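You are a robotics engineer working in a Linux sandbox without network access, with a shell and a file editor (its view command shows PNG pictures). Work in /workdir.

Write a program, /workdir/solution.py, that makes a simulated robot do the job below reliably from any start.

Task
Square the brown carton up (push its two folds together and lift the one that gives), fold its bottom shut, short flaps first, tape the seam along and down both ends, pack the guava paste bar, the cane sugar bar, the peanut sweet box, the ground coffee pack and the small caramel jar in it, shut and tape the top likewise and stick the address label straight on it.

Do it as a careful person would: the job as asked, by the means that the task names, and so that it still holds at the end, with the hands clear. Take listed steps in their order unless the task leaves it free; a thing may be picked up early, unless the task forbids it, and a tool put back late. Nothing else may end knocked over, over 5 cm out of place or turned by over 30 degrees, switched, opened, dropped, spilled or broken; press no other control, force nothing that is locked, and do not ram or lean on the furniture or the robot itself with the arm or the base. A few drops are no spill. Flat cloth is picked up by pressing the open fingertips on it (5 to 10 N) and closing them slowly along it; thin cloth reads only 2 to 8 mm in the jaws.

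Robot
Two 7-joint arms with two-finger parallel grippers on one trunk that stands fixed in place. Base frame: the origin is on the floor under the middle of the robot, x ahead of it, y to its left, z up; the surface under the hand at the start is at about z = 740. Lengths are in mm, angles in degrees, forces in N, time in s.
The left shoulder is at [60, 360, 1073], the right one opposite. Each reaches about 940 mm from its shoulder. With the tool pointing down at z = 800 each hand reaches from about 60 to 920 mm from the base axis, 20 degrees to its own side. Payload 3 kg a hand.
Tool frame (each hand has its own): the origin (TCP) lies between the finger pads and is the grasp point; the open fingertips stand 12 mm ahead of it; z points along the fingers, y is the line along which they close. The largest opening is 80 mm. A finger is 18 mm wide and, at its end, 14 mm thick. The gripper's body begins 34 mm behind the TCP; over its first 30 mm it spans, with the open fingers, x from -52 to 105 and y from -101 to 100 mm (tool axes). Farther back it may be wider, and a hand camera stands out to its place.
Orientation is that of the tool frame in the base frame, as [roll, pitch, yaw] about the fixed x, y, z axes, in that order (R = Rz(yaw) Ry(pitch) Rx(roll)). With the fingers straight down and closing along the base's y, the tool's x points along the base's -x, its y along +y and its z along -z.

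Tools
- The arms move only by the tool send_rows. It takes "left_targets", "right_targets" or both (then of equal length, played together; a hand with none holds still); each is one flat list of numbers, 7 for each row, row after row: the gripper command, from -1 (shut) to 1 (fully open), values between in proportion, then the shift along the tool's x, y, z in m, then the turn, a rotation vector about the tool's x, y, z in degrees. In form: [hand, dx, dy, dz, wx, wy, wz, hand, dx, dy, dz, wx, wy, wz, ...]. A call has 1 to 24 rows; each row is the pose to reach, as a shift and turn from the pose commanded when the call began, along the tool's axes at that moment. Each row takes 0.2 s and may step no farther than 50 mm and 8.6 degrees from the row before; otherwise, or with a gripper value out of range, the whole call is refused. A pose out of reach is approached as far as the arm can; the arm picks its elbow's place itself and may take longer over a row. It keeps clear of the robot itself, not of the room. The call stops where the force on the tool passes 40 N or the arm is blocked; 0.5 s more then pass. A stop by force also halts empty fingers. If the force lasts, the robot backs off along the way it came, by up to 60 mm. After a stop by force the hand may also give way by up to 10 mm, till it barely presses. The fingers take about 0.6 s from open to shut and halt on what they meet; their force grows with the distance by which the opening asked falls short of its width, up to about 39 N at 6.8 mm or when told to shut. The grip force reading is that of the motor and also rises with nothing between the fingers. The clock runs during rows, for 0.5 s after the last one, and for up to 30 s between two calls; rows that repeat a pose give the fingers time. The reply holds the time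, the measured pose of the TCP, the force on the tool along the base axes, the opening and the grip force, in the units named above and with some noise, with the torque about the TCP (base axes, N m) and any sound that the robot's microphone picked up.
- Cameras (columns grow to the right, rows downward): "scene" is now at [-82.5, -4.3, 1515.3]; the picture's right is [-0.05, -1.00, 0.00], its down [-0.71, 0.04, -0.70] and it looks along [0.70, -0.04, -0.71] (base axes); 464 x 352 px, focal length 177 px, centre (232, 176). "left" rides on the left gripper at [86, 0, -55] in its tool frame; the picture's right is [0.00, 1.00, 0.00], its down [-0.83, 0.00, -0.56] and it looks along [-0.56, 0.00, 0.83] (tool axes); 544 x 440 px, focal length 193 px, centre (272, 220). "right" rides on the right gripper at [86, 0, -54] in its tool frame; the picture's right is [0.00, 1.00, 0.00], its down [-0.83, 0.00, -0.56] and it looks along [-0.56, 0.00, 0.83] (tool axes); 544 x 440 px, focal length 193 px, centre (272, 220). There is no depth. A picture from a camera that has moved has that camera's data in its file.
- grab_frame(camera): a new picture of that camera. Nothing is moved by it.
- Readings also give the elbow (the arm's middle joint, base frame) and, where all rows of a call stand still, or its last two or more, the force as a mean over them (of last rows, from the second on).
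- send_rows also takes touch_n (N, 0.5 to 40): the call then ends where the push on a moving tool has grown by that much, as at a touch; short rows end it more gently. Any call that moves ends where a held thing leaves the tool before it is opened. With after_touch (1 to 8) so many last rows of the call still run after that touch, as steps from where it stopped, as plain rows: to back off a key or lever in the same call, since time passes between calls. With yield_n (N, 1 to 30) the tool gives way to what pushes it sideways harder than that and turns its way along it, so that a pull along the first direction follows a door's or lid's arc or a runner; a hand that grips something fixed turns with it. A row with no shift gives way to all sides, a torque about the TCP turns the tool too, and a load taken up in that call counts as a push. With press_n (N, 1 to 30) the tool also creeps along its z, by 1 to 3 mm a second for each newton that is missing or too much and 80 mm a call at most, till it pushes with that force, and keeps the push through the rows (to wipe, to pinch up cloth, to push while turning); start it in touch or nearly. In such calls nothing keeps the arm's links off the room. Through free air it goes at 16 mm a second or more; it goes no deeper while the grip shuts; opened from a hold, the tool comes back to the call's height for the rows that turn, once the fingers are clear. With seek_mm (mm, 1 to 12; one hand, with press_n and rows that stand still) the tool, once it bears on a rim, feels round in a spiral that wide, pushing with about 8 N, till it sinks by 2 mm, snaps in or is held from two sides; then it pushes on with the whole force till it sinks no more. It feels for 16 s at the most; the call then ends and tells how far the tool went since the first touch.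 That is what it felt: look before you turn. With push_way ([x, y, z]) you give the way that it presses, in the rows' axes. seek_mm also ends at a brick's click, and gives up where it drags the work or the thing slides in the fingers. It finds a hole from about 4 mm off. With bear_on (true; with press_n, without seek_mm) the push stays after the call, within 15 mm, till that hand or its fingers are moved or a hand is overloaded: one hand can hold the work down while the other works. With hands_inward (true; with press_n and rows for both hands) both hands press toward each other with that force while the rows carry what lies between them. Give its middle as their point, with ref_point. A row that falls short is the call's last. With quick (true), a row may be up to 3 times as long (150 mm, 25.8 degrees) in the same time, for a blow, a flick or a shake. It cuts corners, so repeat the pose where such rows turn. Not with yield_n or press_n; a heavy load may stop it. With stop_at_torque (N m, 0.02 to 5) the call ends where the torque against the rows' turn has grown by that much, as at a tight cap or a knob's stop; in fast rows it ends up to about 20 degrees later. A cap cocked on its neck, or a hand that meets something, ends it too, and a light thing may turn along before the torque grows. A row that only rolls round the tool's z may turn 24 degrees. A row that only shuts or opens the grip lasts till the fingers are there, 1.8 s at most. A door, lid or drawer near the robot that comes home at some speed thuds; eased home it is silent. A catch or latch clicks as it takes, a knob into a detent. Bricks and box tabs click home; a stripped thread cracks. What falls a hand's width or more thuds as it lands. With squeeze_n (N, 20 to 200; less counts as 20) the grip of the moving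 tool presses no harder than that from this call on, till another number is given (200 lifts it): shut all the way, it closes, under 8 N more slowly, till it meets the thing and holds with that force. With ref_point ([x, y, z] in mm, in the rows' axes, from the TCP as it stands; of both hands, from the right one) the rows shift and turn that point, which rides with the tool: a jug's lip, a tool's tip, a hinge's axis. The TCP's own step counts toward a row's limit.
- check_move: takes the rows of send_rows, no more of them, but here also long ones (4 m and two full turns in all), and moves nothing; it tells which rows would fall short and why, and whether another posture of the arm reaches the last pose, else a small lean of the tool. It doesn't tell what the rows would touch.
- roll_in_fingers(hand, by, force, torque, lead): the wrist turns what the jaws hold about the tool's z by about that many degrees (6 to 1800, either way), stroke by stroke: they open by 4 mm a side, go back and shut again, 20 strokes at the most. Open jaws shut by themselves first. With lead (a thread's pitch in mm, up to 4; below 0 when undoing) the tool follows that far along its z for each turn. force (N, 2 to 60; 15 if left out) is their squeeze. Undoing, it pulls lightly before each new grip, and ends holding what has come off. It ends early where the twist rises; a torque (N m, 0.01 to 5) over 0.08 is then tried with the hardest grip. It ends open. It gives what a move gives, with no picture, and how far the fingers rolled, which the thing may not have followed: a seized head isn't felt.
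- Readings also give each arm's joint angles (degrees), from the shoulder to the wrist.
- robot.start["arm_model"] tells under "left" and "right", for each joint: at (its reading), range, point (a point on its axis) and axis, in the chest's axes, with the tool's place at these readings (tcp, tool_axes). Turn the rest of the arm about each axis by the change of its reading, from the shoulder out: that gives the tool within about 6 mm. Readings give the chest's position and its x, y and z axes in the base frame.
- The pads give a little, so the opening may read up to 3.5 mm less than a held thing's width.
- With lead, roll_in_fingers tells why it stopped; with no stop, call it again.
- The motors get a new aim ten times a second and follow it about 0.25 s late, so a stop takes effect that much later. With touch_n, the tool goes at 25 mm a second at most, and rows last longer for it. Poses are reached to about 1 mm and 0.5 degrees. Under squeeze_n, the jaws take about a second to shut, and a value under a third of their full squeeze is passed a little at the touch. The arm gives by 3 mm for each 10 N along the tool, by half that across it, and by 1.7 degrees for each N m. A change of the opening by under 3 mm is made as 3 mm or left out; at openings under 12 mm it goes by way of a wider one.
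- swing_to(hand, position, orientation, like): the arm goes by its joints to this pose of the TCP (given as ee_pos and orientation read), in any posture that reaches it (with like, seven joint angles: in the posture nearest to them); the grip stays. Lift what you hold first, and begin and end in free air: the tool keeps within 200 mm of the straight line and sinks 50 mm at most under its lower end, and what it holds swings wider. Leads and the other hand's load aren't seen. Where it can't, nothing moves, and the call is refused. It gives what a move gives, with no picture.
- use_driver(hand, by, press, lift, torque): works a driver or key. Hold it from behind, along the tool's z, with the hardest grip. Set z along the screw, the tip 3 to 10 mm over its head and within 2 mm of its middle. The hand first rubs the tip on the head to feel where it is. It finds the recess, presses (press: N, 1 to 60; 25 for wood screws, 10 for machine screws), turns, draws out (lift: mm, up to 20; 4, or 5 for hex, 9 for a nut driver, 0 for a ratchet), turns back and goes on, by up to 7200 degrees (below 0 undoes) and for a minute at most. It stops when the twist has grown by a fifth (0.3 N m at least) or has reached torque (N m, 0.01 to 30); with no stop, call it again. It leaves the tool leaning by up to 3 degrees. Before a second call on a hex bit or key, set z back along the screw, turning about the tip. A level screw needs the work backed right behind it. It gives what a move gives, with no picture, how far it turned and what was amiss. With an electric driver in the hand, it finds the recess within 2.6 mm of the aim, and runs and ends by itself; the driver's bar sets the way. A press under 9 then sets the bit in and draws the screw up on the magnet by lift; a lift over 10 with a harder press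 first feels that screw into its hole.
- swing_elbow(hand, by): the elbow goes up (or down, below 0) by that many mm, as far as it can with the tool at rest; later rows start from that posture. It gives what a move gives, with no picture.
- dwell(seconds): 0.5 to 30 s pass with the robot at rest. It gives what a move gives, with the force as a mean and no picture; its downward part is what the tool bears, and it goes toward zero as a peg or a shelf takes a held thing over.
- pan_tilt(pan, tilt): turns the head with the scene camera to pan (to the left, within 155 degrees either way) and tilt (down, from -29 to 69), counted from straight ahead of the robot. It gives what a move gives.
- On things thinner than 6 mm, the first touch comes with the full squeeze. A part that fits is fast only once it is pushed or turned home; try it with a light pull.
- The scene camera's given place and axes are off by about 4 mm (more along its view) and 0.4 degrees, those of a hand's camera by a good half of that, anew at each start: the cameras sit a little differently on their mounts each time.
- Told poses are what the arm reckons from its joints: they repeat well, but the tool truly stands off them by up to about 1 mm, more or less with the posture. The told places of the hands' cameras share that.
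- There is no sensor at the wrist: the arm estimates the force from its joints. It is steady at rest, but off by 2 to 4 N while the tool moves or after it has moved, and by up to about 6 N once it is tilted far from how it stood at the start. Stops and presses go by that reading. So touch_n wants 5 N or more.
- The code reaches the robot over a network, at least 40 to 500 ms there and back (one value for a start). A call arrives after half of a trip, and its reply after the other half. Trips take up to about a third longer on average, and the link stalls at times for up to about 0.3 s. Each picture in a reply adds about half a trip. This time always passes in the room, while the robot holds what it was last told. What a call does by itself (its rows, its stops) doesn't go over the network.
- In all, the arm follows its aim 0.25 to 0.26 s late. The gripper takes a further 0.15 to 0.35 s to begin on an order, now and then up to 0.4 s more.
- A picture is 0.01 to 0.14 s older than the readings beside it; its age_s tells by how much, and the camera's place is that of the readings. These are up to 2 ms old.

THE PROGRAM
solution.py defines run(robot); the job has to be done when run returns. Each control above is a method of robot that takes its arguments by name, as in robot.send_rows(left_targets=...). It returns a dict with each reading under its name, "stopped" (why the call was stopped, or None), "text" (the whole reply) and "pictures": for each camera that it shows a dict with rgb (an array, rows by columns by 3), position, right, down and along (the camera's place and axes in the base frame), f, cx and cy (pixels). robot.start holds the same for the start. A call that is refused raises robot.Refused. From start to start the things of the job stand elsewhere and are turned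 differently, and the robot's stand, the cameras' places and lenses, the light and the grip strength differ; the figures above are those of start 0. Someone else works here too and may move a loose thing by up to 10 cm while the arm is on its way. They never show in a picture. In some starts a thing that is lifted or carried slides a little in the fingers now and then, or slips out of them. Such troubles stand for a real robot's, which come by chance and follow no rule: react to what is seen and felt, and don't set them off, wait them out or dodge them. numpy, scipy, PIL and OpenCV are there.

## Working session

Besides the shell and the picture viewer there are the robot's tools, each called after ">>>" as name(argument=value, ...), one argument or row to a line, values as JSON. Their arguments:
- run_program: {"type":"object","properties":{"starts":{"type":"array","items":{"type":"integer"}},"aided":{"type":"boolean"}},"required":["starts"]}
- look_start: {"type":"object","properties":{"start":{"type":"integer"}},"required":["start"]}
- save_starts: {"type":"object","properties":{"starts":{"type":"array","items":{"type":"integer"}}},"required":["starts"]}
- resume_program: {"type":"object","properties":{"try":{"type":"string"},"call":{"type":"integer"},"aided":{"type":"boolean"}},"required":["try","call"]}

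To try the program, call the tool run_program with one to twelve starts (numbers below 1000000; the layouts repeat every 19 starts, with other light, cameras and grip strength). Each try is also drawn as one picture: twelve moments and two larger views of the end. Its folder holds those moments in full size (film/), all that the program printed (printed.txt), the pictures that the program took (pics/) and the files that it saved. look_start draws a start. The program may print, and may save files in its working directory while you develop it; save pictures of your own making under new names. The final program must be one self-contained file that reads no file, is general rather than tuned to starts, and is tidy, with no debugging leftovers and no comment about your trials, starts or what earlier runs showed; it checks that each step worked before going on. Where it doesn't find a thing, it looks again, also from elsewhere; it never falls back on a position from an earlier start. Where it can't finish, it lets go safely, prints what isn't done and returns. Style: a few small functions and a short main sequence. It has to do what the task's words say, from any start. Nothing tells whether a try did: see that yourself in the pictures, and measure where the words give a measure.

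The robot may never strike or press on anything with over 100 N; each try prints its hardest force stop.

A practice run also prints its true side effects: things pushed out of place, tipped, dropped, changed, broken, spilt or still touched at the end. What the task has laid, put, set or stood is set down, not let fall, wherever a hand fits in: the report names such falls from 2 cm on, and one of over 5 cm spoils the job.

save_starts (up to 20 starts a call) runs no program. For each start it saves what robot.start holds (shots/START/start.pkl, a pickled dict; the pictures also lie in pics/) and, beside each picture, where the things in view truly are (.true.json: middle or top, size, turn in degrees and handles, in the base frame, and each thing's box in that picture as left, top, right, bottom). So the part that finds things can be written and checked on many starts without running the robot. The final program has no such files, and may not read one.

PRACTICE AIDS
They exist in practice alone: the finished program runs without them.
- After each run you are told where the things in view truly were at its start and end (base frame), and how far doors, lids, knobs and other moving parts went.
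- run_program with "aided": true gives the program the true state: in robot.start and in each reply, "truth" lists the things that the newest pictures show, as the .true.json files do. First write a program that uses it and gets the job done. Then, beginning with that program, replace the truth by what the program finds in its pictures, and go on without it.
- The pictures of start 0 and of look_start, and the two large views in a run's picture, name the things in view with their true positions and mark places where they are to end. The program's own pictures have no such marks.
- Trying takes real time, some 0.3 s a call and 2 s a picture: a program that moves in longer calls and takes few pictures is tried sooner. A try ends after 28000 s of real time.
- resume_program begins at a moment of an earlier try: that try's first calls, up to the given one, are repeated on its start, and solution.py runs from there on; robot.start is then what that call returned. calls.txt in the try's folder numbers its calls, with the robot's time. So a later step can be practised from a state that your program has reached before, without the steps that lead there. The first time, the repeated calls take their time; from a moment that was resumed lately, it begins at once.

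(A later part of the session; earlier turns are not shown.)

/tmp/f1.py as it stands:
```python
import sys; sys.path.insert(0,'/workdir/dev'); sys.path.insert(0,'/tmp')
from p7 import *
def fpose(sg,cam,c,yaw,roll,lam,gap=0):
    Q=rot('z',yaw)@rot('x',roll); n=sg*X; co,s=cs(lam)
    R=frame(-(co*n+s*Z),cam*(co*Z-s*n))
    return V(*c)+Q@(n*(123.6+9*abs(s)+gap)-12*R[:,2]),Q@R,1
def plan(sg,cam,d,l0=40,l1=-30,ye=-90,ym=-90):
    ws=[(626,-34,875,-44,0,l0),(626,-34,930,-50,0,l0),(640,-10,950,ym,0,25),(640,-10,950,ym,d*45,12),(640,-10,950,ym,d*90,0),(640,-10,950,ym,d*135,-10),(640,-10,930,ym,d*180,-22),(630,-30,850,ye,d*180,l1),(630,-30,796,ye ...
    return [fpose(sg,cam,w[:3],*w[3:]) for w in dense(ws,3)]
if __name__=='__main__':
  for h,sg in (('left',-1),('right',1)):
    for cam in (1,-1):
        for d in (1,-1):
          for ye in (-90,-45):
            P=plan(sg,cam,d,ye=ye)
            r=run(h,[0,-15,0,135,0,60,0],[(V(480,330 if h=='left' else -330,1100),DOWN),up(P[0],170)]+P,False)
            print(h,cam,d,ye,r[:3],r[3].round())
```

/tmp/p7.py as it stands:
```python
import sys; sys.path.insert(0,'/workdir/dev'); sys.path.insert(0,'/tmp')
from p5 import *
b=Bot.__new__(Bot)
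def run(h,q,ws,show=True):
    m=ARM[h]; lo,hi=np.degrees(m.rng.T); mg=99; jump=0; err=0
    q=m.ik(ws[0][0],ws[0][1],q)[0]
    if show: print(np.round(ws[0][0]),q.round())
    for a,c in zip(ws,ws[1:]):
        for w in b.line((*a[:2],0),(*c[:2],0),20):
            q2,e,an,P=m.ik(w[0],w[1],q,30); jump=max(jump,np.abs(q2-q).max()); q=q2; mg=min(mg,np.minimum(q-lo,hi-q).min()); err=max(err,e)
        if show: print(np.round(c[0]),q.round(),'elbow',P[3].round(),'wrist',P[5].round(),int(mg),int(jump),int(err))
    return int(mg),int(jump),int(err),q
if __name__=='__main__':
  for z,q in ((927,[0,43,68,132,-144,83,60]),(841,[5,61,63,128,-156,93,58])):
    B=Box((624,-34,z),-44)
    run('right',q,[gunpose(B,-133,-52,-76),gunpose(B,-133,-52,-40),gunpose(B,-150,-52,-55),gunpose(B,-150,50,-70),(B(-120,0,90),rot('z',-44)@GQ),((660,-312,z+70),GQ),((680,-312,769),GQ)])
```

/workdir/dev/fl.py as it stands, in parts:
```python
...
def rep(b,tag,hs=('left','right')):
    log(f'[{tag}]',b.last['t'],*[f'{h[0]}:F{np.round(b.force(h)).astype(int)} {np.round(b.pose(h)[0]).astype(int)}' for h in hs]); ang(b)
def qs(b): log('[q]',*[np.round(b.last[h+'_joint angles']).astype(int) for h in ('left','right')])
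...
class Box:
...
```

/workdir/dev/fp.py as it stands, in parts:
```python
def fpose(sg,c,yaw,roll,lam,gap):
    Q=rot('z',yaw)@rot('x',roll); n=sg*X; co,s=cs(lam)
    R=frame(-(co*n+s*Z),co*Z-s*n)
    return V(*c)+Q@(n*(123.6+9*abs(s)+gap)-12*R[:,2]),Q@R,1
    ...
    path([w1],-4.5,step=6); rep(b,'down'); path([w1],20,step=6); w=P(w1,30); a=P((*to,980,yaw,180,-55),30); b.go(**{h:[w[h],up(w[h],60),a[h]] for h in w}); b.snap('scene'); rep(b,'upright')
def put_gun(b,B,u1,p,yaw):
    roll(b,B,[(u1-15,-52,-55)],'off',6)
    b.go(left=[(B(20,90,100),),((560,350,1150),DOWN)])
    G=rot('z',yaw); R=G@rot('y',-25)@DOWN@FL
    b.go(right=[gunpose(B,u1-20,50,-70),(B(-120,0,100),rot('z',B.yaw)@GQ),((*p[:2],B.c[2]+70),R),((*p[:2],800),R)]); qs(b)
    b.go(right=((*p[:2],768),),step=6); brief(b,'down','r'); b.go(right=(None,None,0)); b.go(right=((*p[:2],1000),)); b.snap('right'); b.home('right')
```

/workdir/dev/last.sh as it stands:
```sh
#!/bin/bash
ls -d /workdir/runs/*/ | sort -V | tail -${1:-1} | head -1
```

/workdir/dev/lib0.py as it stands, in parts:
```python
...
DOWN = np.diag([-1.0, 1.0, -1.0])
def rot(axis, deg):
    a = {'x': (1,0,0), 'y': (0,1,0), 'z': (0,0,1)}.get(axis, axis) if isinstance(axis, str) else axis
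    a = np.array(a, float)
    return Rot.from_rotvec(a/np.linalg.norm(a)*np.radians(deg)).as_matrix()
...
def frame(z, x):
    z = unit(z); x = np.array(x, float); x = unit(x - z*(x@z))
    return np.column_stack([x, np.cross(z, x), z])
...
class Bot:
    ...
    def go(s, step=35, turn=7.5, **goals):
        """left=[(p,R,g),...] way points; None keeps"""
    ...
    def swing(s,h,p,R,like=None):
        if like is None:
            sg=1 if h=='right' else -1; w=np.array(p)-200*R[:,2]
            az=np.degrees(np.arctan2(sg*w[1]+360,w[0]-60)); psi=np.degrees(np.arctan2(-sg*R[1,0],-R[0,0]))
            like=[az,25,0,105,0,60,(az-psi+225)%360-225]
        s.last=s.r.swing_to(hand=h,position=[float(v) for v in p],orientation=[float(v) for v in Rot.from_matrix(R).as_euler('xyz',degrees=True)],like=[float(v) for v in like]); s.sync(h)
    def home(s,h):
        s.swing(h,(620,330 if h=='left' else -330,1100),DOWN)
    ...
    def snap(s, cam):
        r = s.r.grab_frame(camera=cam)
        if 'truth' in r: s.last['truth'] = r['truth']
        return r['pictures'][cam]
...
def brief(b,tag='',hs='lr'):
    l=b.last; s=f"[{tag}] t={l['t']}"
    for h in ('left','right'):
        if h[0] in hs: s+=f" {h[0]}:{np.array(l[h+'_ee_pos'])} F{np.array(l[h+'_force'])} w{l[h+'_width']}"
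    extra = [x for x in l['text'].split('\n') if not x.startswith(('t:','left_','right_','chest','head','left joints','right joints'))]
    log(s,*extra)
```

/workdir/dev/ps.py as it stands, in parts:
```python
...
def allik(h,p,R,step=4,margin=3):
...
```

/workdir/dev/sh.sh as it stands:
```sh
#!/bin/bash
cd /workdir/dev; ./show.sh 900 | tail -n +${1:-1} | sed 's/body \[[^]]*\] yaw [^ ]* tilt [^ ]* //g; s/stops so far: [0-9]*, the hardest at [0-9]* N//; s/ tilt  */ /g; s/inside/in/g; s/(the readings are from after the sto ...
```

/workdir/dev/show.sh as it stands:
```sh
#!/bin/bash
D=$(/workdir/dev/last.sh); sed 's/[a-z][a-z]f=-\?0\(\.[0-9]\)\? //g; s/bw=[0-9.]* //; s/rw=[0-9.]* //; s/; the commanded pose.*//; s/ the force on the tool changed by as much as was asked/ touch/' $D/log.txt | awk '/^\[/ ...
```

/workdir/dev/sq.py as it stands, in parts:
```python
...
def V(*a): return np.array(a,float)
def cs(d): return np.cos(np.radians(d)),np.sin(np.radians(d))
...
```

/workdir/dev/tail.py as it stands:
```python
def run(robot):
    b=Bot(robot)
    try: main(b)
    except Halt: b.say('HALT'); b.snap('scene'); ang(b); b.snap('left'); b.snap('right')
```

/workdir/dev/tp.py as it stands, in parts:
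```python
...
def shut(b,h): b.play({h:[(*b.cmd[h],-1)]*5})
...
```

>>> resume_program(
  try="069_start36",
  call=124,
  aided=true,
)

```text
start 36: the program ran to its end; ended at 314 s after 9 calls; force stops 0; side effects: none; picture: runs/070_start36/film.png
truly, at the start (base frame, mm): brown carton middle [710.0, 75.0, 742.0], turned -90.0 degrees; guava paste bar middle [888.0, 256.0, 756.0], turned 135.0 degrees; brown carton inside top [665.0, 75.0, 828.0], turned -90.0 degrees; cane sugar bar middle [648.0, 271.0, 754.0], turned -12.0 degrees; peanut sweet box middle [821.0, 438.0, 757.0], turned -116.0 degrees; ground coffee pack middle [712.0, 410.0, 759.0], turned -14.0 degrees; small caramel jar middle [658.0, 490.0, 770.0], turned -168.0 degrees; address label middle [695.0, -485.0, 815.0], turned -90.0 degrees; brown carton back bottom flap middle [616.0, -95.0, 752.0], turned to 0.0 degrees (shut 90.0, open 0.0); brown carton back wall middle [710.0, -95.0, 752.0], turned to 178.0 degrees (shut 90.0, open 0.0); red tape gun middle [724.0, -316.0, 769.0], turned 2.0 degrees; brown carton front bottom flap middle [616.0, 75.0, 742.0], turned to 0.0 degrees (shut 90.0, open 0.0); brown carton back top flap middle [804.0, -95.0, 752.0], turned to 0.0 degrees (shut 90.0, open 0.0); brown carton left bottom flap middle [620.0, 110.0, 749.0], turned to 0.0 degrees (shut 90.0, open 0.0)
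truly, at the end (base frame, mm): brown carton middle [691.0, 24.0, 876.0], turned 128.0 degrees; guava paste bar middle [888.0, 256.0, 756.0], turned 135.0 degrees; brown carton inside top [623.0, -30.0, 921.0], turned 128.0 degrees; cane sugar bar middle [648.0, 271.0, 754.0], turned -12.0 degrees; peanut sweet box middle [821.0, 438.0, 757.0], turned -116.0 degrees; ground coffee pack middle [712.0, 410.0, 759.0], turned -14.0 degrees; small caramel jar middle [658.0, 490.0, 770.0], turned -168.0 degrees; address label middle [695.0, -485.0, 815.0], turned -90.0 degrees; brown carton left bottom flap middle [671.0, -88.0, 923.0], turned to 90.0 degrees (shut 90.0, open 0.0); brown carton right bottom flap middle [571.0, 33.0, 923.0], turned to 90.0 degrees (shut 90.0, open 0.0); brown carton left wall middle [696.0, -123.0, 876.0], turned to 87.7 degrees (shut 90.0, open 0.0); brown carton right wall middle [545.0, 68.0, 876.0], turned to 87.7 degrees (shut 90.0, open 0.0); brown carton back bottom flap middle [585.0, -52.0, 927.0], turned to 90.1 degrees (shut 90.0, open 0.0); brown carton front bottom flap middle [657.0, -3.0, 927.0], turned to 90.2 degrees (shut 90.0, open 0.0); brown carton back wall middle [551.0, -79.0, 876.0], turned to 92.3 degrees (shut 90.0, open 0.0); brown carton right top flap middle [546.0, 68.0, 787.0], turned to -0.0 degrees (shut 90.0, open 0.0)
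truly, parts that move: brown carton back bottom flap turns from 90 (shut) to 0 (open) degrees: 0 at the start, 0 to 90.3 on the way, 90.1 at the end; brown carton back wall turns from 90 (shut) to 0 (open) degrees: 178 at the start, 92.2 to 178 on the way, 92.3 at the end; brown carton front bottom flap turns from 90 (shut) to 0 (open) degrees: 0 at the start, 0 to 90.3 on the way, 90.2 at the end; brown carton back top flap turns from 90 (shut) to 0 (open) degrees: 0 at the start, 0 to 1.6 on the way, 0.9 at the end; brown carton left bottom flap turns from 90 (shut) to 0 (open) degrees: 0 at the start, 0 to 90 on the way, 90 at the end; brown carton right bottom flap turns from 90 (shut) to 0 (open) degrees: 88.8 at the start, 88.8 to 90 on the way, 90 at the end; brown carton right wall turns from 90 (shut) to 0 (open) degrees: 87.8 at the start, 87.7 to 87.8 on the way, 87.7 at the end; brown carton front top flap turns from 90 (shut) to 0 (open) degrees: 1.2 at the start, 0.6 to 1.2 on the way, 1 at the end
```

```bash
cd /workdir/dev; ./sh.sh 1 220
```

```text
[q] [ 53 -1 -20 140 9 21 -198] [ 6 42 12 68 9 81 56]
[q] [ 132 -52 -112 135 -134 23 -98] [ 1 68 17 44 18 96 52]
[squeeze] 308.0 l:F[-13 8 0] [526 58 873] r:F[ 9 -8 0] [ 726 -133 875] | bbf=90.1 fbf=90.3 ftf=1.1 lbf=90 rbf=90 body [685.0, 26.0, 876.0] yaw 139.0 90
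!! ['left hand OOR: row 21 (row 21: joint 5, 6 at its end (1 is at the shoulder); short by 9.0 mm and 4.0 degrees)'] {'left': array([602.2, 114.5, 948.9]), 'right': array([ 648.2, -147.1, 951. ])}
[HALT] t=312.9 stop=None
 l [602.2, 114.5, 948.9] [-179.4, -59.6, -79.2] F [-2.1, 1.2, -0.6] T [-0.02, -0.27, 0.21] w 80.0 0.1 q [141, -61, -119, 96, -163, -33, -96] err [0. 0. 0.]
 r [648.2, -147.1, 951.0] [180.0, -61.0, 97.8] F [-0.6, -1.2, 2.5] T [-0.12, -0.49, -0.4] w 80.0 0.1 q [-15, 29, 24, 109, 58, 64, 51] err [0. 0. 0.]
 ['left hand OOR: row 21 (row 21: joint 5, 6 at its end (1 is at the shoulder); short by 9.0 mm and 4.0 degrees)'] | bbf=90.1 fbf=90.2 ftf=1 in [623.0, -30.0, 921.0] yaw 128.0 
```

```bash
cd /workdir/dev; cat > /tmp/f4.py <<'E'
from f1 import *
exec(open('fp.py').read())
def plan(sg,cam,x=626,y=-36,yaw=-44,m=(630,-10),to=(625,-30)):
    ws=[(x,y,977,yaw,0,55),(x,y,865,yaw,0,47),(x,y,925,yaw-4,0,47),(*m,950,-90,0,25),(*m,950,-90,45,12),(*m,950,-90,90,0),(*m,950,-90,135,-10),(*m,920,-90,180,-30),(*m,900,-85,180,-43),(*to,840,-46,180,-43),(*to,806,-46,180,-43),(*to,980,-46,180,-55)]
    return [fpose(sg,w[:3],*w[3:],0) for w in ws]
if __name__=='__main__':
  for h,sg in (('left',-1),('right',1)):
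    P=plan(sg,1)
    Q=allik(h,*P[0][:2],step=12)
    for q in Q:
        if q[1]<-5: continue
        r=run(h,q,P,False); print(h,q.round(),ARM[h].fk(np.radians(q))[2][3].round(),r[:3],r[3].round())
E
python3 /tmp/f4.py
```

```text
left [ -50.    9.   81.  146.   -2.   -1. -194.] [ 162.  355. 1383.] (0, 82, 292) [  31.   86.  -16.    6. -151.  -33. -202.]
left [ -51.   11.   80.  146.  -17.   -1. -182.] [ 168.  365. 1381.] (0, 66, 325) [  32.   71.  -10.   22. -156.  -33. -204.]
left [ -52.   13.   78.  144.  -32.   -0. -170.] [ 176.  377. 1378.] (0, 76, 315) [  31.   79.   -6.   12. -163.  -33. -199.]
left [ -52.   16.   77.  142.  -47.    2. -158.] [ 187.  393. 1372.] (0, 67, 328) [  32.   71.   -8.   21. -159.  -33. -202.]
left [ -55.   22.   79.  140.  -63.    7. -146.] [ 202.  421. 1360.] (0, 73, 309) [  31.   76.   -6.   16. -161.  -33. -201.]
left [  64.   16.  -47.  120. -118.  -28.  -74.] [ 178.  258. 1360.] (0, 82, 293) [  31.   85.  -11.    6. -157.  -33. -200.]
left [  44.   14.  -24.  118. -132.  -24.  -62.] [ 189.  281. 1363.] (0, 82, 291) [  31.   86.  -11.    6. -157.  -33. -201.]
left [  28.   13.   -5.  115. -145.  -22.  -50.] [ 197.  295. 1362.] (0, 82, 343) [  26.   99.    8.    6. -163.  -33. -209.]
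left [  15.   13.   11.  114. -157.  -21.  -38.] [ 203.  304. 1361.] (0, 76, 313) [  31.   79.   -6.   12. -163.  -33. -199.]
left [-15.  19.  55. 114. 154. -21.  10.] [ 221.  335. 1356.] (0, 34, 91) [ -19.   19.   55.  113.  162.  -22. -182.]
left [-21.  22.  63. 116. 142. -22.  22.] [ 227.  345. 1353.] (4, 6, 0) [ -24.   22.   63.  115.  150.  -23. -170.]
left [-26.  25.  71. 118. 129. -25.  34.] [ 236.  359. 1348.] (7, 7, 0) [ -31.   28.   76.  118.  128.  -26. -150.]
left [-31.  31.  79. 121. 114. -29.  46.] [ 253.  380. 1335.] (1, 14, 0) [ -35.   35.   83.  121.  113.  -32. -137.]
right [  39.   95. -118.   57.  136.  138.   46.] [ 353. -215. 1085.] (0, 5, 0) [  44.   89. -107.   60.  122.  134. -137.]
right [ 24.  51. -24.  57.  44. 100.  46.] [ 341. -273. 1214.] (28, 5, 0) [  26.   49.  -26.   61.   46.   98. -133.]
right [-2. 50. 23. 59. 13. 91. 58.] [ 352. -339. 1217.] (27, 5, 0) [  -7.   49.   30.   64.    9.   88. -119.]
right [-18.  61.  56.  59. -15.  92.  70.] [ 365. -388. 1185.] (0, 5, 0) [-26.  76.  82.  62. -39.  96. -97.]
right [-24.  81.  89.  57. -47. 101.  82.] [ 379. -411. 1123.] (0, 5, 0) [-26.  76.  82.  62. -39.  96. -97.]
```

```bash
cd /workdir/dev; cat > /tmp/f5.py <<'E'
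from f1 import *
exec(open('fp.py').read())
def plan(sg,cam,x=626,y=-36,yaw=-44,m=(630,-10),to=(625,-30),ye=-46):
    ws=[(x,y,977,yaw,0,70),(x,y,870,yaw,0,60),(x,y,910,yaw-10,0,60),(*m,940,-90,0,55),(*m,950,-90,0,25),(*m,950,-90,45,12),(*m,950,-90,90,0),(*m,950,-90,135,-10),(*m,920,-90,180,-20),(*m,850,-85,180,-35),(*to,820,ye,180,-40),(*to,802,ye,180,-43),(*to,880,ye,180,-35),(*to,1000,ye-30,180,-35)]
    return [fpose(sg,w[:3],*w[3:],0) for w in ws]
if __name__=='__main__':
  for h,sg in (('left',-1),):
    P=plan(sg,1)
    Q=allik(h,*P[0][:2],step=8)
    for q in Q:
        if q[1]<-5 or abs(q[4])>90: continue
        r=run(h,q,P,False); print(h,q.round(),ARM[h].fk(np.radians(q))[2][3].round(),r[:3],r[3].round())
    run(h,[-30,10,60,140,-10,20,-190],P)
E
python3 /tmp/f5.py
```

```text
left [ -12.    2.   45.  137.    7.   22. -198.] [ 138.  317. 1387.] (0, 68, 339) [  27.   71.    1.   19. -163.  -33. -209.]
left [ -47.    6.   79.  137.   -4.   22. -190.] [ 152.  340. 1386.] (0, 70, 339) [  27.   72.    1.   17. -163.  -33. -209.]
left [ -52.   11.   83.  137.  -15.   23. -182.] [ 167.  363. 1382.] (0, 93, 278) [   1.   18.   29.  102. -163.  -24. -209.]
left [ -54.   16.   84.  136.  -26.   24. -174.] [ 183.  388. 1374.] (0, 81, 294) [  28.   83.   -2.    9. -160.  -33. -209.]
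left [ -55.   22.   85.  135.  -38.   28. -166.] [ 201.  416. 1362.] (0, 81, 339) [  28.   98.    2.    6. -164.  -33. -208.]
left [ -55.   31.   87.  134.  -50.   33. -158.] [ 223.  450. 1341.] (0, 81, 278) [  28.   88.    1.    6. -164.  -33. -208.]
left [ -55.   45.   90.  132.  -64.   43. -150.] [ 255.  496. 1297.] (0, 92, 270) [   2.   18.   28.  102. -163.  -24. -209.]
[528.  59. 988.] [ -37.    3.   69.  137.    3.   22. -195.]
[527.  59. 880.] [   7.   19.   18.  142.  -30.   -9. -170.] elbow [ 232.  312. 1347.] wrist [ 410.  195. 1017.] 15 3 0
[545.  75. 920.] [ -34.   24.   56.  140.  -34.    3. -184.] elbow [ 238.  397. 1344.] wrist [ 435.  217. 1056.] 15 3 0
[630. 128. 950.] [ -58.   90.   91.  118.  -74.   61. -209.] elbow [ 299.  583. 1076.] wrist [ 562.  292. 1084.] 0 11 13
[630. 128. 955.] [ -64.   90.   81.  127.  -70.   27. -209.] elbow [ 273.  607. 1061.] wrist [ 514.  302. 1007.] 0 11 37
[628. 127. 952.] [ -63.   98.   75.  124. -122.    6. -209.] elbow [ 273.  598. 1006.] wrist [511. 295. 933.] 0 11 54
[630. 126. 950.] [ -48.   93.   74.   95. -163.  -33. -207.] elbow [ 328.  542. 1035.] wrist [636. 325. 924.] 0 39 60
[631. 127. 951.] [ -40.   66.   70.   93. -163.  -33. -209.] elbow [ 339.  493. 1177.] wrist [ 658.  285. 1079.] 0 39 83
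[630. 128. 924.] [  23.   67.    7.   30. -163.  -33. -209.] elbow [ 352.  224. 1124.] wrist [ 706.   56. 1163.] 0 57 240
[618. 128. 857.] [  28.   67.   -2.   30. -163.  -33. -209.] elbow [ 347.  213. 1123.] wrist [ 696.   36. 1162.] 0 57 260
[529.  70. 828.] [  26.   82.    3.   30. -163.  -33. -209.] elbow [ 349.  212. 1038.] wrist [693.  34. 973.] 0 57 269
[529.  70. 810.] [  27.   83.    3.   30. -163.  -33. -209.] elbow [ 348.  212. 1028.] wrist [690.  35. 952.] 0 57 269
[529.  70. 887.] [  26.   76.    5.   30. -163.  -33. -209.] elbow [ 351.  213. 1067.] wrist [ 700.   34. 1038.] 0 57 269
[ 591.  104. 1007.] [   1.   18.   29.  102. -163.  -24. -209.] elbow [ 224.  317. 1352.] wrist [ 548.  122. 1246.] 0 92 269
```

```bash
cd /workdir/dev; cat > /tmp/f5.py <<'E'
from f1 import *
def plan(sg,x=626,y=-36,yaw=-44,to=(630,0)):
    m=to
    ws=[(x,y,977,yaw,0,70),(x,y,862,yaw,0,56),(x,y,900,yaw-8,0,56),(*m,930,-90,0,50),(*m,950,-90,0,20),(*m,950,-90,-45,12),(*m,950,-90,-90,0),(*m,950,-90,-135,-10),(*m,930,-90,-180,-20),(*m,808,-90,-180,-20),(*m,1000,-90,-180,-20)]
    return [fpose(sg,-1,w[:3],*w[3:],0) for w in ws]
if __name__=='__main__':
  for h,sg in (('left',-1),('right',1)):
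    P=plan(sg)
    Q=allik(h,*P[0][:2],step=10)
    for q in Q:
        if q[1]<-5 or abs(q[4])>90: continue
        print(h,q.round(),ARM[h].fk(np.radians(q))[2][3].round(),[run(h,q,plan(sg,y=y,to=(630,t)),False)[:3] for y,t in ((-36,0),(-60,-100),(30,100))])
E
python3 /tmp/f5.py
```

```text
left [-75.  -4. 108. 137.  19.  23. -26.] [ 123.  293. 1386.] [(9, 5, 0), (0, 5, 0), (14, 5, 0)]
left [-32.   3.  64. 137.   5.  22. -16.] [ 142.  323. 1387.] [(5, 5, 0), (0, 4, 0), (15, 3, 0)]
left [-50.   8.  82. 137.  -9.  22.  -6.] [ 159.  351. 1384.] [(2, 5, 0), (0, 6, 0), (15, 13, 0)]
left [-53.  15.  84. 137. -23.  24.   4.] [ 178.  381. 1377.] [(1, 7, 0), (0, 10, 0), (8, 4, 0)]
left [-55.  22.  85. 135. -38.  28.  14.] [ 201.  416. 1362.] [(0, 140, 180), (0, 127, 160), (2, 7, 0)]
left [-55.  34.  87. 133. -53.  35.  24.] [ 230.  460. 1334.] [(0, 6, 0), (0, 5, 0), (0, 6, 0)]
left [-55.  57.  93. 131. -74.  54.  34.] [ 279.  526. 1249.] [(0, 4, 0), (0, 4, 0), (0, 4, 0)]
right [  54.   68.  -80.   68.   77.  106. -146.] [ 300. -165. 1177.] [(23, 2, 0), (23, 2, 0), (21, 2, 0)]
right [  37.   44.  -34.   71.   39.   86. -136.] [ 303. -235. 1251.] [(41, 2, 0), (41, 2, 0), (37, 2, 0)]
right [  14.   39.    1.   72.   17.   80. -126.] [ 316. -295. 1265.] [(44, 2, 0), (45, 2, 0), (39, 2, 0)]
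right [  -7.   43.   31.   73.   -3.   78. -116.] [ 331. -348. 1255.] [(40, 2, 0), (41, 2, 0), (35, 3, 0)]
right [ -20.   53.   56.   72.  -23.   81. -106.] [ 347. -394. 1225.] [(27, 2, 0), (31, 2, 0), (19, 2, 0)]
right [-28.  70.  80.  70. -48.  90. -96.] [ 365. -427. 1168.] [(0, 2, 0), (1, 2, 0), (0, 2, 0)]
```

```bash
cd /workdir/dev; cat > /tmp/f5.py <<'E'
from f1 import *
def plan(sg,m=(630,0),l=20):
    ws=[(*m,1020,-90,0,l),(*m,862,-90,0,l),(*m,950,-90,0,l),(*m,950,-90,-45,l/2),(*m,950,-90,-90,0),(*m,950,-90,-135,-l/2),(*m,930,-90,-180,-l),(*m,808,-90,-180,-l),(*m,1000,-90,-180,-l)]
    return [fpose(sg,-1,w[:3],*w[3:],0) for w in ws]
def turn(sg,y=-36,m=(630,0),l=80):
    ws=[(626,y,1020,-44,0,l),(626,y,910,-44,0,l),(*m,910,-90,0,l),(*m,1020,-90,0,l),(*m,1020,-90,0,20)]
    return [fpose(sg,-1,w[:3],*w[3:],0) for w in ws]
if __name__=='__main__':
  for h,sg in (('left',-1),('right',1)):
    P=plan(sg)
    Q=allik(h,*P[0][:2],step=10)
    for q in Q:
        if q[1]<-5: continue
        print(h,q.round(),ARM[h].fk(np.radians(q))[2][3].round(),[run(h,q,plan(sg,(630,t)),False)[:3] for t in (0,-100,100)])
    run(h,[20,20,0,110,0,60,-20 if sg<0 else -110],turn(sg))
E
python3 /tmp/f5.py
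```

```text
left [ -42.   25.   53.  118.   64.   57. -126.] [ 238.  433. 1337.] [(50, 2, 0), (46, 2, 0), (53, 2, 0)]
left [  71.   57.  -84.  118.  116.  117. -126.] [ 225.  131. 1237.] [(31, 2, 0), (31, 2, 0), (29, 2, 0)]
left [ -58.   43.   74.  120.   44.   44. -116.] [ 249.  514. 1290.] [(40, 2, 0), (36, 3, 0), (42, 2, 0)]
left [  72.   77.  -92.  120.  136.  131. -116.] [ 231.   92. 1146.] [(14, 2, 0), (15, 2, 0), (11, 2, 0)]
left [ -62.   54.   80.  122.   28.   37. -106.] [ 255.  555. 1247.] [(31, 2, 0), (28, 3, 0), (33, 2, 0)]
left [  72.   90.  -96.  122.  152.  138. -106.] [ 236.   85. 1082.] [(1, 2, 0), (2, 2, 0), (0, 2, 0)]
left [-64.  63.  83. 123.  13.  34. -96.] [ 259.  581. 1207.] [(24, 2, 0), (21, 2, 0), (25, 2, 0)]
left [-65.  71.  85. 123.  -1.  33. -86.] [ 262.  599. 1167.] [(16, 2, 0), (15, 2, 0), (17, 2, 0)]
left [-66.  80.  86. 122. -16.  35. -76.] [ 264.  610. 1124.] [(9, 2, 0), (9, 2, 0), (9, 2, 0)]
left [-66.  89.  88. 121. -31.  38. -66.] [ 265.  615. 1074.] [(0, 2, 0), (1, 2, 0), (0, 2, 0)]
[ 529.   57. 1032.] [ 26.  -0.   6. 128.   3.  43. -14.]
[529.  57. 922.] [ 27.  11.   6. 132.   2.  27. -13.] elbow [ 181.  290. 1368.] wrist [ 429.  127. 1111.] 41 0 0
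[630. 135. 922.] [  9.  21.  11. 116.   8.  41. -77.] elbow [ 242.  315. 1340.] wrist [ 544.  191. 1122.] 41 3 0
[ 630.  135. 1032.] [  8.  12.  12. 111.   9.  55. -75.] elbow [ 199.  323. 1366.] wrist [ 545.  193. 1232.] 41 3 0
[ 630.  138. 1024.] [ -10.   17.   17.  117.   75.   69. -130.] elbow [ 231.  367. 1351.] wrist [ 562.  313. 1148.] 41 3 0
right [  71.   57.  -84.  118.  116.  117. -126.] [ 225. -131. 1237.] [(31, 2, 0), (29, 2, 0), (31, 2, 0)]
right [ -42.   25.   53.  118.   64.   57. -126.] [ 238. -432. 1337.] [(50, 2, 0), (53, 2, 0), (46, 2, 0)]
right [  72.   77.  -92.  120.  136.  131. -116.] [ 231.  -92. 1146.] [(14, 2, 0), (11, 2, 0), (15, 2, 0)]
right [ -58.   42.   74.  120.   44.   44. -116.] [ 249. -514. 1290.] [(40, 2, 0), (42, 2, 0), (36, 3, 0)]
right [  72.   90.  -96.  122.  152.  138. -106.] [ 236.  -85. 1082.] [(1, 2, 0), (0, 2, 0), (2, 2, 0)]
right [ -62.   54.   80.  122.   28.   37. -106.] [ 255. -555. 1247.] [(31, 2, 0), (33, 2, 0), (28, 3, 0)]
right [-64.  63.  83. 123.  13.  34. -96.] [ 259. -581. 1207.] [(24, 2, 0), (25, 2, 0), (21, 2, 0)]
right [-65.  71.  85. 123.  -1.  33. -86.] [ 262. -599. 1167.] [(16, 2, 0), (17, 2, 0), (15, 2, 0)]
right [-66.  80.  86. 122. -16.  35. -76.] [ 264. -610. 1124.] [(9, 2, 0), (9, 2, 0), (9, 2, 0)]
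right [-66.  89.  88. 121. -31.  38. -66.] [ 265. -615. 1074.] [(0, 2, 0), (0, 2, 0), (1, 2, 0)]
[ 723. -129. 1032.] [  15.   33.    2.   76.    8.   76. -121.]
[ 723. -129.  922.] [  15.   39.    2.   83.    8.   63. -123.] elbow [ 312. -287. 1268.] wrist [ 663. -175. 1134.] 60 0 0
[ 630. -135.  922.] [ 23.  20.  -3. 115.  16.  42. -82.] elbow [ 234. -291. 1341.] wrist [ 543. -183. 1123.] 58 2 0
[ 630. -135. 1032.] [ 24.  12.  -5. 110.  13.  55. -78.] elbow [ 194. -308. 1366.] wrist [ 544. -189. 1232.] 58 2 0
[ 630. -138. 1024.] [   5.   17.    0.  117.   79.   73. -131.] elbow [ 229. -344. 1352.] wrist [ 563. -313. 1149.] 57 3 0
```

```bash
cd /workdir/dev
python3 - <<'E'
s=open('fp.py').read()
i=s.index('def put_gun')
new='''HANDS=(('left',-1),('right',1))
def fpose(sg,c,yaw,roll,lam,gap):
    Q=rot('z',yaw)@rot('x',roll); n=sg*X; co,s=cs(lam)
    R=frame(-(co*n+s*Z),s*n-co*Z)
    return V(*c)+Q@(n*(123.6+9*abs(s)+gap)-12*R[:,2]),Q@R,1
def hug(b,ws,gap,**kw):
    ws=np.array(ws,float); ws=[a+(c-a)*k/6 for a,c in zip(ws,ws[1:]) for k in range(1,7)] or ws
    b.go(**{h:[fpose(sg,w[:3],*w[3:],gap) for w in ws] for h,sg in HANDS},**kw)
def carry(b,ws):
    a,e=ws[0],ws[-1]
    hug(b,[a],18); hug(b,[a],5,step=8); hug(b,[a],-4.5,step=2.5); rep(b,'squeeze')
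    hug(b,ws,-4.5,step=20,turn=6); rep(b,'carried'); qs(b); hug(b,[e],18,step=6)
    hug(b,[(*e[:2],1020,*e[3:])],18); b.snap('scene'); rep(b,'off')
def flip(b,B,m):
    x,y=B.c[:2]
    for h,sg in HANDS: b.swing(h,*fpose(sg,(x,y,1040),B.yaw,0,80,18)[:2])
    qs(b); carry(b,[(x,y,910,B.yaw,0,80),(x,y,915,B.yaw,0,80),(*m,915,-90,0,80),(*m,910,-90,0,80)])
    hug(b,[(*m,1020,-90,0,20)],25); qs(b)
    carry(b,[(*m,860,-90,0,20),(*m,950,-90,0,20),(*m,950,-90,-90,0),(*m,950,-90,-180,-20),(*m,830,-90,-180,-20),(*m,809,-90,-180,-20)])
def turn(b,B,to,yaw):
    def P(c,yaw,z): 
        Q=rot('z',yaw); return (V(*c[:2],z)+Q@V(0,-86.5,0),Q@DOWN@FL)
    b.home('left'); b.swing('right',*P(B.c,B.yaw,1030)); b.go(right=P(B.c,B.yaw,980)+(0,)); b.go(right=P(B.c,B.yaw,908)); shut(b,'right'); brief(b,'pinch','r')
    b.go(right=[P(B.c[:2]+(V(*to)-B.c[:2])*k,B.yaw+(yaw-B.yaw)*k,910) for k in np.linspace(0,1,9)],step=12); rep(b,'turned')
    b.go(right=(None,None,0)); b.go(right=P(to,yaw,1030)); b.snap('scene'); rep(b,'off')
'''
open('fp.py','w').write(new+s[i:])
E
cat > e11.py <<'E'
def main(b):
    flip(b,Box((625.6,-36.8,927),-43),(635,-20))
    turn(b,Box((635,-20,841),-90),(625,-30),-45)
E
./mk.sh lib0.py sq.py fl.py tp.py fp.py e11.py tail.py
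```

```text
built
```

>>> resume_program(
  try="069_start36",
  call=124,
  aided=true,
)

```text
start 36: the program ran to its end; ended at 330 s after 18 calls; force stops 1, the hardest at 53 N; side effects: sweets carton is still touched; sweets carton right is still touched; sweets carton left is still touched; picture: runs/071_start36/film.png
truly, at the start (base frame, mm): brown carton middle [710.0, 75.0, 742.0], turned -90.0 degrees; guava paste bar middle [888.0, 256.0, 756.0], turned 135.0 degrees; brown carton inside top [665.0, 75.0, 828.0], turned -90.0 degrees; cane sugar bar middle [648.0, 271.0, 754.0], turned -12.0 degrees; peanut sweet box middle [821.0, 438.0, 757.0], turned -116.0 degrees; ground coffee pack middle [712.0, 410.0, 759.0], turned -14.0 degrees; small caramel jar middle [658.0, 490.0, 770.0], turned -168.0 degrees; address label middle [695.0, -485.0, 815.0], turned -90.0 degrees; brown carton back bottom flap middle [616.0, -95.0, 752.0], turned to 0.0 degrees (shut 90.0, open 0.0); brown carton back wall middle [710.0, -95.0, 752.0], turned to 178.0 degrees (shut 90.0, open 0.0); red tape gun middle [724.0, -316.0, 769.0], turned 2.0 degrees; brown carton front bottom flap middle [616.0, 75.0, 742.0], turned to 0.0 degrees (shut 90.0, open 0.0); brown carton back top flap middle [804.0, -95.0, 752.0], turned to 0.0 degrees (shut 90.0, open 0.0); brown carton left bottom flap middle [620.0, 110.0, 749.0], turned to 0.0 degrees (shut 90.0, open 0.0)
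truly, at the end (base frame, mm): brown carton middle [613.0, -13.0, 884.0], turned 101.0 degrees; guava paste bar middle [888.0, 256.0, 756.0], turned 135.0 degrees; brown carton inside top [525.0, -28.0, 923.0], turned 101.0 degrees; cane sugar bar middle [648.0, 271.0, 754.0], turned -12.0 degrees; peanut sweet box middle [821.0, 438.0, 757.0], turned -116.0 degrees; ground coffee pack middle [712.0, 410.0, 759.0], turned -14.0 degrees; small caramel jar middle [658.0, 490.0, 770.0], turned -168.0 degrees; address label middle [695.0, -485.0, 815.0], turned -90.0 degrees; brown carton left wall middle [551.0, -146.0, 885.0], turned to 87.7 degrees (shut 90.0, open 0.0); brown carton left bottom flap middle [541.0, -102.0, 929.0], turned to 89.9 degrees (shut 90.0, open 0.0); brown carton right bottom flap middle [508.0, 52.0, 921.0], turned to 89.9 degrees (shut 90.0, open 0.0); brown carton left top flap middle [557.0, -150.0, 795.0], turned to 0.4 degrees (shut 90.0, open 0.0); brown carton right wall middle [505.0, 93.0, 872.0], turned to 87.7 degrees (shut 90.0, open 0.0); brown carton front bottom flap middle [567.0, -19.0, 932.0], turned to 90.2 degrees (shut 90.0, open 0.0); brown carton front top flap middle [625.0, -16.0, 791.0], turned to -5.9 degrees (shut 90.0, open 0.0); brown carton back bottom flap middle [481.0, -30.0, 926.0], turned to 90.0 degrees (shut 90.0, open 0.0)
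truly, parts that move: brown carton back bottom flap turns from 90 (shut) to 0 (open) degrees: 0 at the start, 0 to 90.1 on the way, 90 at the end; brown carton back wall turns from 90 (shut) to 0 (open) degrees: 178 at the start, 92.3 to 178 on the way, 92.3 at the end; brown carton front bottom flap turns from 90 (shut) to 0 (open) degrees: 0 at the start, 0 to 90.3 on the way, 90.2 at the end; brown carton back top flap turns from 90 (shut) to 0 (open) degrees: 0 at the start, 0 to 1.1 on the way, 1.1 at the end; brown carton left bottom flap turns from 90 (shut) to 0 (open) degrees: 0 at the start, 0 to 90 on the way, 89.9 at the end; brown carton left wall turns from 90 (shut) to 0 (open) degrees: 87.7 at the start, 87.7 to 87.8 on the way, 87.7 at the end; brown carton right bottom flap turns from 90 (shut) to 0 (open) degrees: 90 at the start, 89.9 to 90 on the way, 89.9 at the end; brown carton right wall turns from 90 (shut) to 0 (open) degrees: 87.7 at the start, 87.7 to 87.7 on the way, 87.7 at the end
```

```bash
cd /workdir/dev; ./sh.sh 1 220
```

```text
[q] [ 29 -5 4 130 3 45 -12] [ 6 36 14 70 0 80 -119]
[squeeze] 302.9 l:F[-9 8 0] [528 54 920] r:F[ 9 -7 0] [ 724 -130 924] | bbf=90.1 fbf=90.3 lbf=90 lw=87.8 rbf=90 in [626.0, -43.0, 921.0] yaw 139.0 
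[carried] 308.4 l:F[-3 11 1] [636 113 923] r:F[ 0 -10 1] [ 636 -154 923] | bbf=90.1 fbf=90.2 lbf=90 lw=87.7 rbf=90 in [594.0, -23.0, 919.0] yaw 93.0 
[q] [ 14 22 8 112 10 42 -76] [ 11 20 8 116 10 42 -80]
[off] 311.4 l:F[-1 -1 -1] [ 636 132 1031] r:F[1 0 2] [ 635 -173 1032] | bbf=90.1 fbf=90.2 lbf=90 lw=87.7 rbf=90 in [594.0, -23.0, 919.0] yaw 93.0 
[q] [ -8 18 14 116 75 70 -130] [ -10 17 12 116 73 74 -130]
[squeeze] 318.6 l:F[-2 8 -1] [635 118 864] r:F[-1 -6 4] [ 636 -158 863] | fbf=90.2 lbf=90 lw=87.7 rbf=90 in [594.0, -23.0, 919.0] yaw 93.0 
!! ['stopped in row 22 (left hand): the force on the tool passed its limit at 53 N 
[HALT] t=329.0 stop=stopped in row 22 (left hand): the force on the tool passed its limit at 53 N 
 l [638.3, 115.2, 933.4] [173.6, -71.3, -84.8] F [2.1, 3.2, 5.3] T [-0.1, 0.13, 0.07] w 79.6 0.1 q [-5, 29, 14, 113, 78, 67, 44] err [0. 0. 0.]
 r [635.1, -156.2, 917.2] [-179.2, -70.2, 89.3] F [-0.6, -2.3, 2.4] T [-0.31, -0.42, -0.19] w 80.0 0.1 q [-6, 29, 11, 115, 77, 68, 40] err [0. 0. 0.]
 ['', 'stopped in row 22 (left hand): the force on the tool passed its limit at 53 N | bbf=90 fbf=90.2 ftf=-5.9 lbf=89.9 lw=87.7 rbf=89.9 in [525.0, -28.0, 923.0] yaw 101.0 
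```

```bash
cd /workdir/dev; cat ../runs/071_start36/calls.txt | tail -19; grep -A1 'carried\|squeeze' ../runs/071_start36/log.txt; ls ../runs/071_start36/film ../runs/071_start36/pics
```

```text
124 292.8 s swing_to
125 294.8 s swing_to
126 298.6 s swing_to
127 300.2 s send_rows
128 301.4 s send_rows
129 302.9 s send_rows
130 308.4 s send_rows
131 309.9 s send_rows
132 311.4 s send_rows
133 311.6 s grab_frame
134 314.2 s send_rows
135 316.0 s send_rows
136 317.1 s send_rows
137 318.6 s send_rows
138 324.1 s send_rows
139 329.0 s send_rows
140 329.2 s grab_frame
141 329.5 s grab_frame
142 329.8 s grab_frame
[squeeze] 302.9 l:F[-9  8  0] [528  54 920] r:F[ 9 -7  0] [ 724 -130  924]
       bbf=90.1 fbf=90.3 lbf=90 ltf=0 lw=87.8 rbf=90 rtf=-0 rw=87.7 body [683.0, 23.0, 876.0] yaw 139.0 tilt 90 inside [626.0, -43.0, 921.0] yaw 139.0 tilt 
[carried] 308.4 l:F[-3 11  1] [636 113 923] r:F[  0 -10   1] [ 636 -154  923]
       bbf=90.1 fbf=90.2 lbf=90 ltf=0.1 lw=87.7 rbf=90 rtf=-0 rw=87.7 body [682.0, -19.0, 877.0] yaw 93.0 tilt 91 inside [594.0, -23.0, 919.0] yaw 93.0 tilt 
--
[squeeze] 318.6 l:F[-2  8 -1] [635 118 864] r:F[-1 -6  4] [ 636 -158  863]
       fbf=90.2 ftf=0.8 lbf=90 ltf=0.1 lw=87.7 rbf=90 rtf=-0 rw=87.7 body [682.0, -18.0, 877.0] yaw 93.0 tilt 91 inside [594.0, -23.0, 919.0] yaw 93.0 tilt 
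../runs/071_start36/film:
00_288s.png
01_288s.png
02_308s.png
03_308s.png
04_312s.png
05_312s.png
06_329s.png
07_329s.png
08_329s.png
09_329s.png
10_330s.png
11_330s.png

../runs/071_start36/pics:
172_scene.json
172_scene.png
180_scene.json
180_scene.png
181_left.json
181_left.png
182_right.json
182_right.png
```

View /workdir/runs/071_start36/film.png

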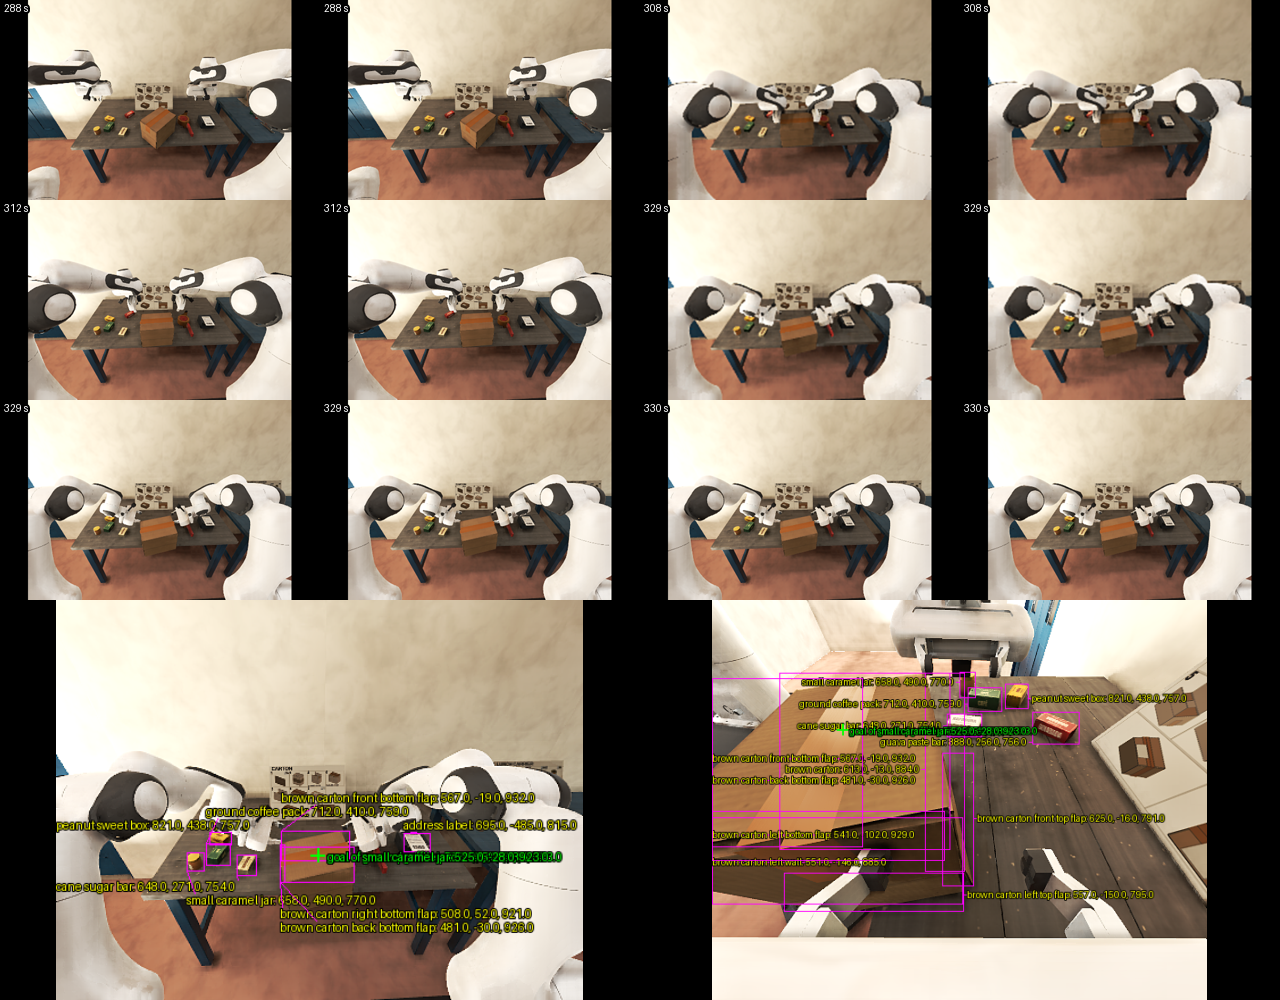

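```bash
cd /workdir/dev; python3 - <<'E'
s=open('fp.py').read()
s=s.replace("hug(b,ws,-4.5,step=20,turn=6); rep(b,'carried'); qs(b);","""
    for k in zip(ws,ws[1:]): hug(b,k,-6,step=20,turn=6); b.snap('scene'); rep(b,'carried')
    qs(b);""").replace("hug(b,[a],-4.5,","hug(b,[a],-6,")
s=s.replace("(x,y,915,B.yaw,0,80),(*m,915,-90,0,80)","(x,y,935,B.yaw,0,80),(*m,935,-90,0,80)")
open('fp.py','w').write(s)
E
./mk.sh lib0.py sq.py fl.py tp.py fp.py e11.py tail.py
```

```text
built
```

>>> resume_program(
  try="069_start36",
  call=124,
  aided=true,
)

```text
start 36: the program ran to its end; ended at 313 s after 15 calls; force stops 1, the hardest at 48 N; side effects: sweets carton back bottom is still touched; picture: runs/072_start36/film.png
truly, at the start (base frame, mm): brown carton middle [710.0, 75.0, 742.0], turned -90.0 degrees; guava paste bar middle [888.0, 256.0, 756.0], turned 135.0 degrees; brown carton inside top [665.0, 75.0, 828.0], turned -90.0 degrees; cane sugar bar middle [648.0, 271.0, 754.0], turned -12.0 degrees; peanut sweet box middle [821.0, 438.0, 757.0], turned -116.0 degrees; ground coffee pack middle [712.0, 410.0, 759.0], turned -14.0 degrees; small caramel jar middle [658.0, 490.0, 770.0], turned -168.0 degrees; address label middle [695.0, -485.0, 815.0], turned -90.0 degrees; brown carton back bottom flap middle [616.0, -95.0, 752.0], turned to 0.0 degrees (shut 90.0, open 0.0); brown carton back wall middle [710.0, -95.0, 752.0], turned to 178.0 degrees (shut 90.0, open 0.0); red tape gun middle [724.0, -316.0, 769.0], turned 2.0 degrees; brown carton front bottom flap middle [616.0, 75.0, 742.0], turned to 0.0 degrees (shut 90.0, open 0.0); brown carton back top flap middle [804.0, -95.0, 752.0], turned to 0.0 degrees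 (shut 90.0, open 0.0); brown carton left bottom flap middle [620.0, 110.0, 749.0], turned to 0.0 degrees (shut 90.0, open 0.0)
truly, at the end (base frame, mm): brown carton middle [685.0, 22.0, 877.0], turned 141.0 degrees; guava paste bar middle [888.0, 256.0, 756.0], turned 135.0 degrees; brown carton inside top [631.0, -45.0, 921.0], turned 141.0 degrees; cane sugar bar middle [648.0, 271.0, 754.0], turned -12.0 degrees; peanut sweet box middle [821.0, 438.0, 757.0], turned -116.0 degrees; ground coffee pack middle [712.0, 410.0, 759.0], turned -14.0 degrees; small caramel jar middle [658.0, 490.0, 770.0], turned -168.0 degrees; address label middle [695.0, -485.0, 815.0], turned -90.0 degrees; brown carton left bottom flap middle [690.0, -92.0, 923.0], turned to 90.0 degrees (shut 90.0, open 0.0); brown carton back bottom flap middle [598.0, -75.0, 927.0], turned to 90.1 degrees (shut 90.0, open 0.0); brown carton back wall middle [571.0, -108.0, 877.0], turned to 92.2 degrees (shut 90.0, open 0.0); brown carton left wall middle [722.0, -120.0, 876.0], turned to 87.8 degrees (shut 90.0, open 0.0); brown carton front bottom flap middle [658.0, -12.0, 927.0], turned to 90.2 degrees (shut 90.0, open 0.0); brown carton right bottom flap middle [566.0, 5.0, 924.0], turned to 90.0 degrees (shut 90.0, open 0.0); brown carton right wall middle [533.0, 34.0, 877.0], turned to 87.8 degrees (shut 90.0, open 0.0); brown carton back top flap middle [571.0, -108.0, 783.0], turned to 1.2 degrees (shut 90.0, open 0.0)
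truly, parts that move: brown carton back bottom flap turns from 90 (shut) to 0 (open) degrees: 0 at the start, 0 to 90.1 on the way, 90.1 at the end; brown carton back wall turns from 90 (shut) to 0 (open) degrees: 178 at the start, 92.2 to 178 on the way, 92.2 at the end; brown carton front bottom flap turns from 90 (shut) to 0 (open) degrees: 0 at the start, 0 to 90.3 on the way, 90.2 at the end; brown carton back top flap turns from 90 (shut) to 0 (open) degrees: 0 at the start, -0.4 to 1.2 on the way, 1.2 at the end; brown carton left bottom flap turns from 90 (shut) to 0 (open) degrees: 0 at the start, 0 to 90 on the way, 90 at the end; brown carton left wall turns from 90 (shut) to 0 (open) degrees: 87.7 at the start, 87.7 to 87.8 on the way, 87.8 at the end; brown carton right bottom flap turns from 90 (shut) to 0 (open) degrees: 90 at the start, 90 to 90 on the way, 90 at the end; brown carton right wall turns from 90 (shut) to 0 (open) degrees: 87.7 at the start, 87.7 to 87.8 on the way, 87.8 at the end
```

```bash
cd /workdir/dev; ./show.sh 300 | sed 's/[lr][bt][fw]=[^ ]* //g; s/[bf]bf=[^ ]* //g'
```

```text
[q] [ 29  -5   4 130   3  45 -12] [   6   36   14   70    0   80 -119]
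[squeeze] 303.1 l:F[-12  11   0] [528  53 920] r:F[11 -9  1] [ 724 -131  924] | lw=87.8 body [683.0, 23.0, 877.0] yaw 139.0 tilt 90 inside [627.0, -43.0, 921.0] yaw 139.0 tilt 
[carried] 305.0 l:F[-2  0 -1] [532  50 947] r:F[0 0 0] [ 719 -124  947] | lw=87.7 body [681.0, 27.0, 876.0] yaw 141.0 tilt 90 inside [627.0, -40.0, 921.0] yaw 141.0 tilt 
[carried] 308.4 l:F[-2 -1  1] [635 107 947] r:F[0 2 1] [ 635 -149  947] | btf=1 lw=87.7 body [681.0, 27.0, 876.0] yaw 141.0 tilt 90 inside [627.0, -40.0, 921.0] yaw 141.0 tilt 
[carried] 310.7 l:F[-3  5 28] [637 111 937] r:F[-7  1 31] [ 637 -146  939] | lw=87.7 body [683.0, 29.0, 876.0] yaw 141.0 tilt 90 inside [629.0, -38.0, 921.0] yaw 141.0 tilt 
[q] [ 16  22   6 111  12  45 -77] [ 11  18   8 117   9  40 -78]
!! ['stopped in row 4 (right hand): the force on the tool passed its limit at 48 N (the readings are from after the stop)
[HALT] t=312.4 stop=stopped in row 4 (right hand): the force on the tool passed its limit at 48 N (the readings are from after the stop)
    l [637.5, 110.4, 936.3] [-178.7, 11.4, 91.2] F [-0.3, 1.1, -0.2] T [0.0, -0.08, 0.03] w 80.0 0.1 q [16, 22, 6, 111, 12, 45, -76] err [0. 0. 0.]
    r [637.6, -146.3, 939.4] [-176.2, 9.8, -87.9] F [-1.2, 0.4, 5.9] T [0.03, -0.31, -0.08] w 79.8 0.1 q [11, 18, 9, 117, 9, 39, -80] err [0. 0. 0.]
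     ['stops so far: 1, the hardest at 48 N', 'stopped in row 4 (right hand): the force on the tool passed its limit at 48 N (the readings are from after the stop) | btf=1.1 lw=87.8 body [685.0, 22.0, 877.0] yaw 141.0 tilt 90 inside [630.0, -45.0, 921.0] yaw 141.0 til
```

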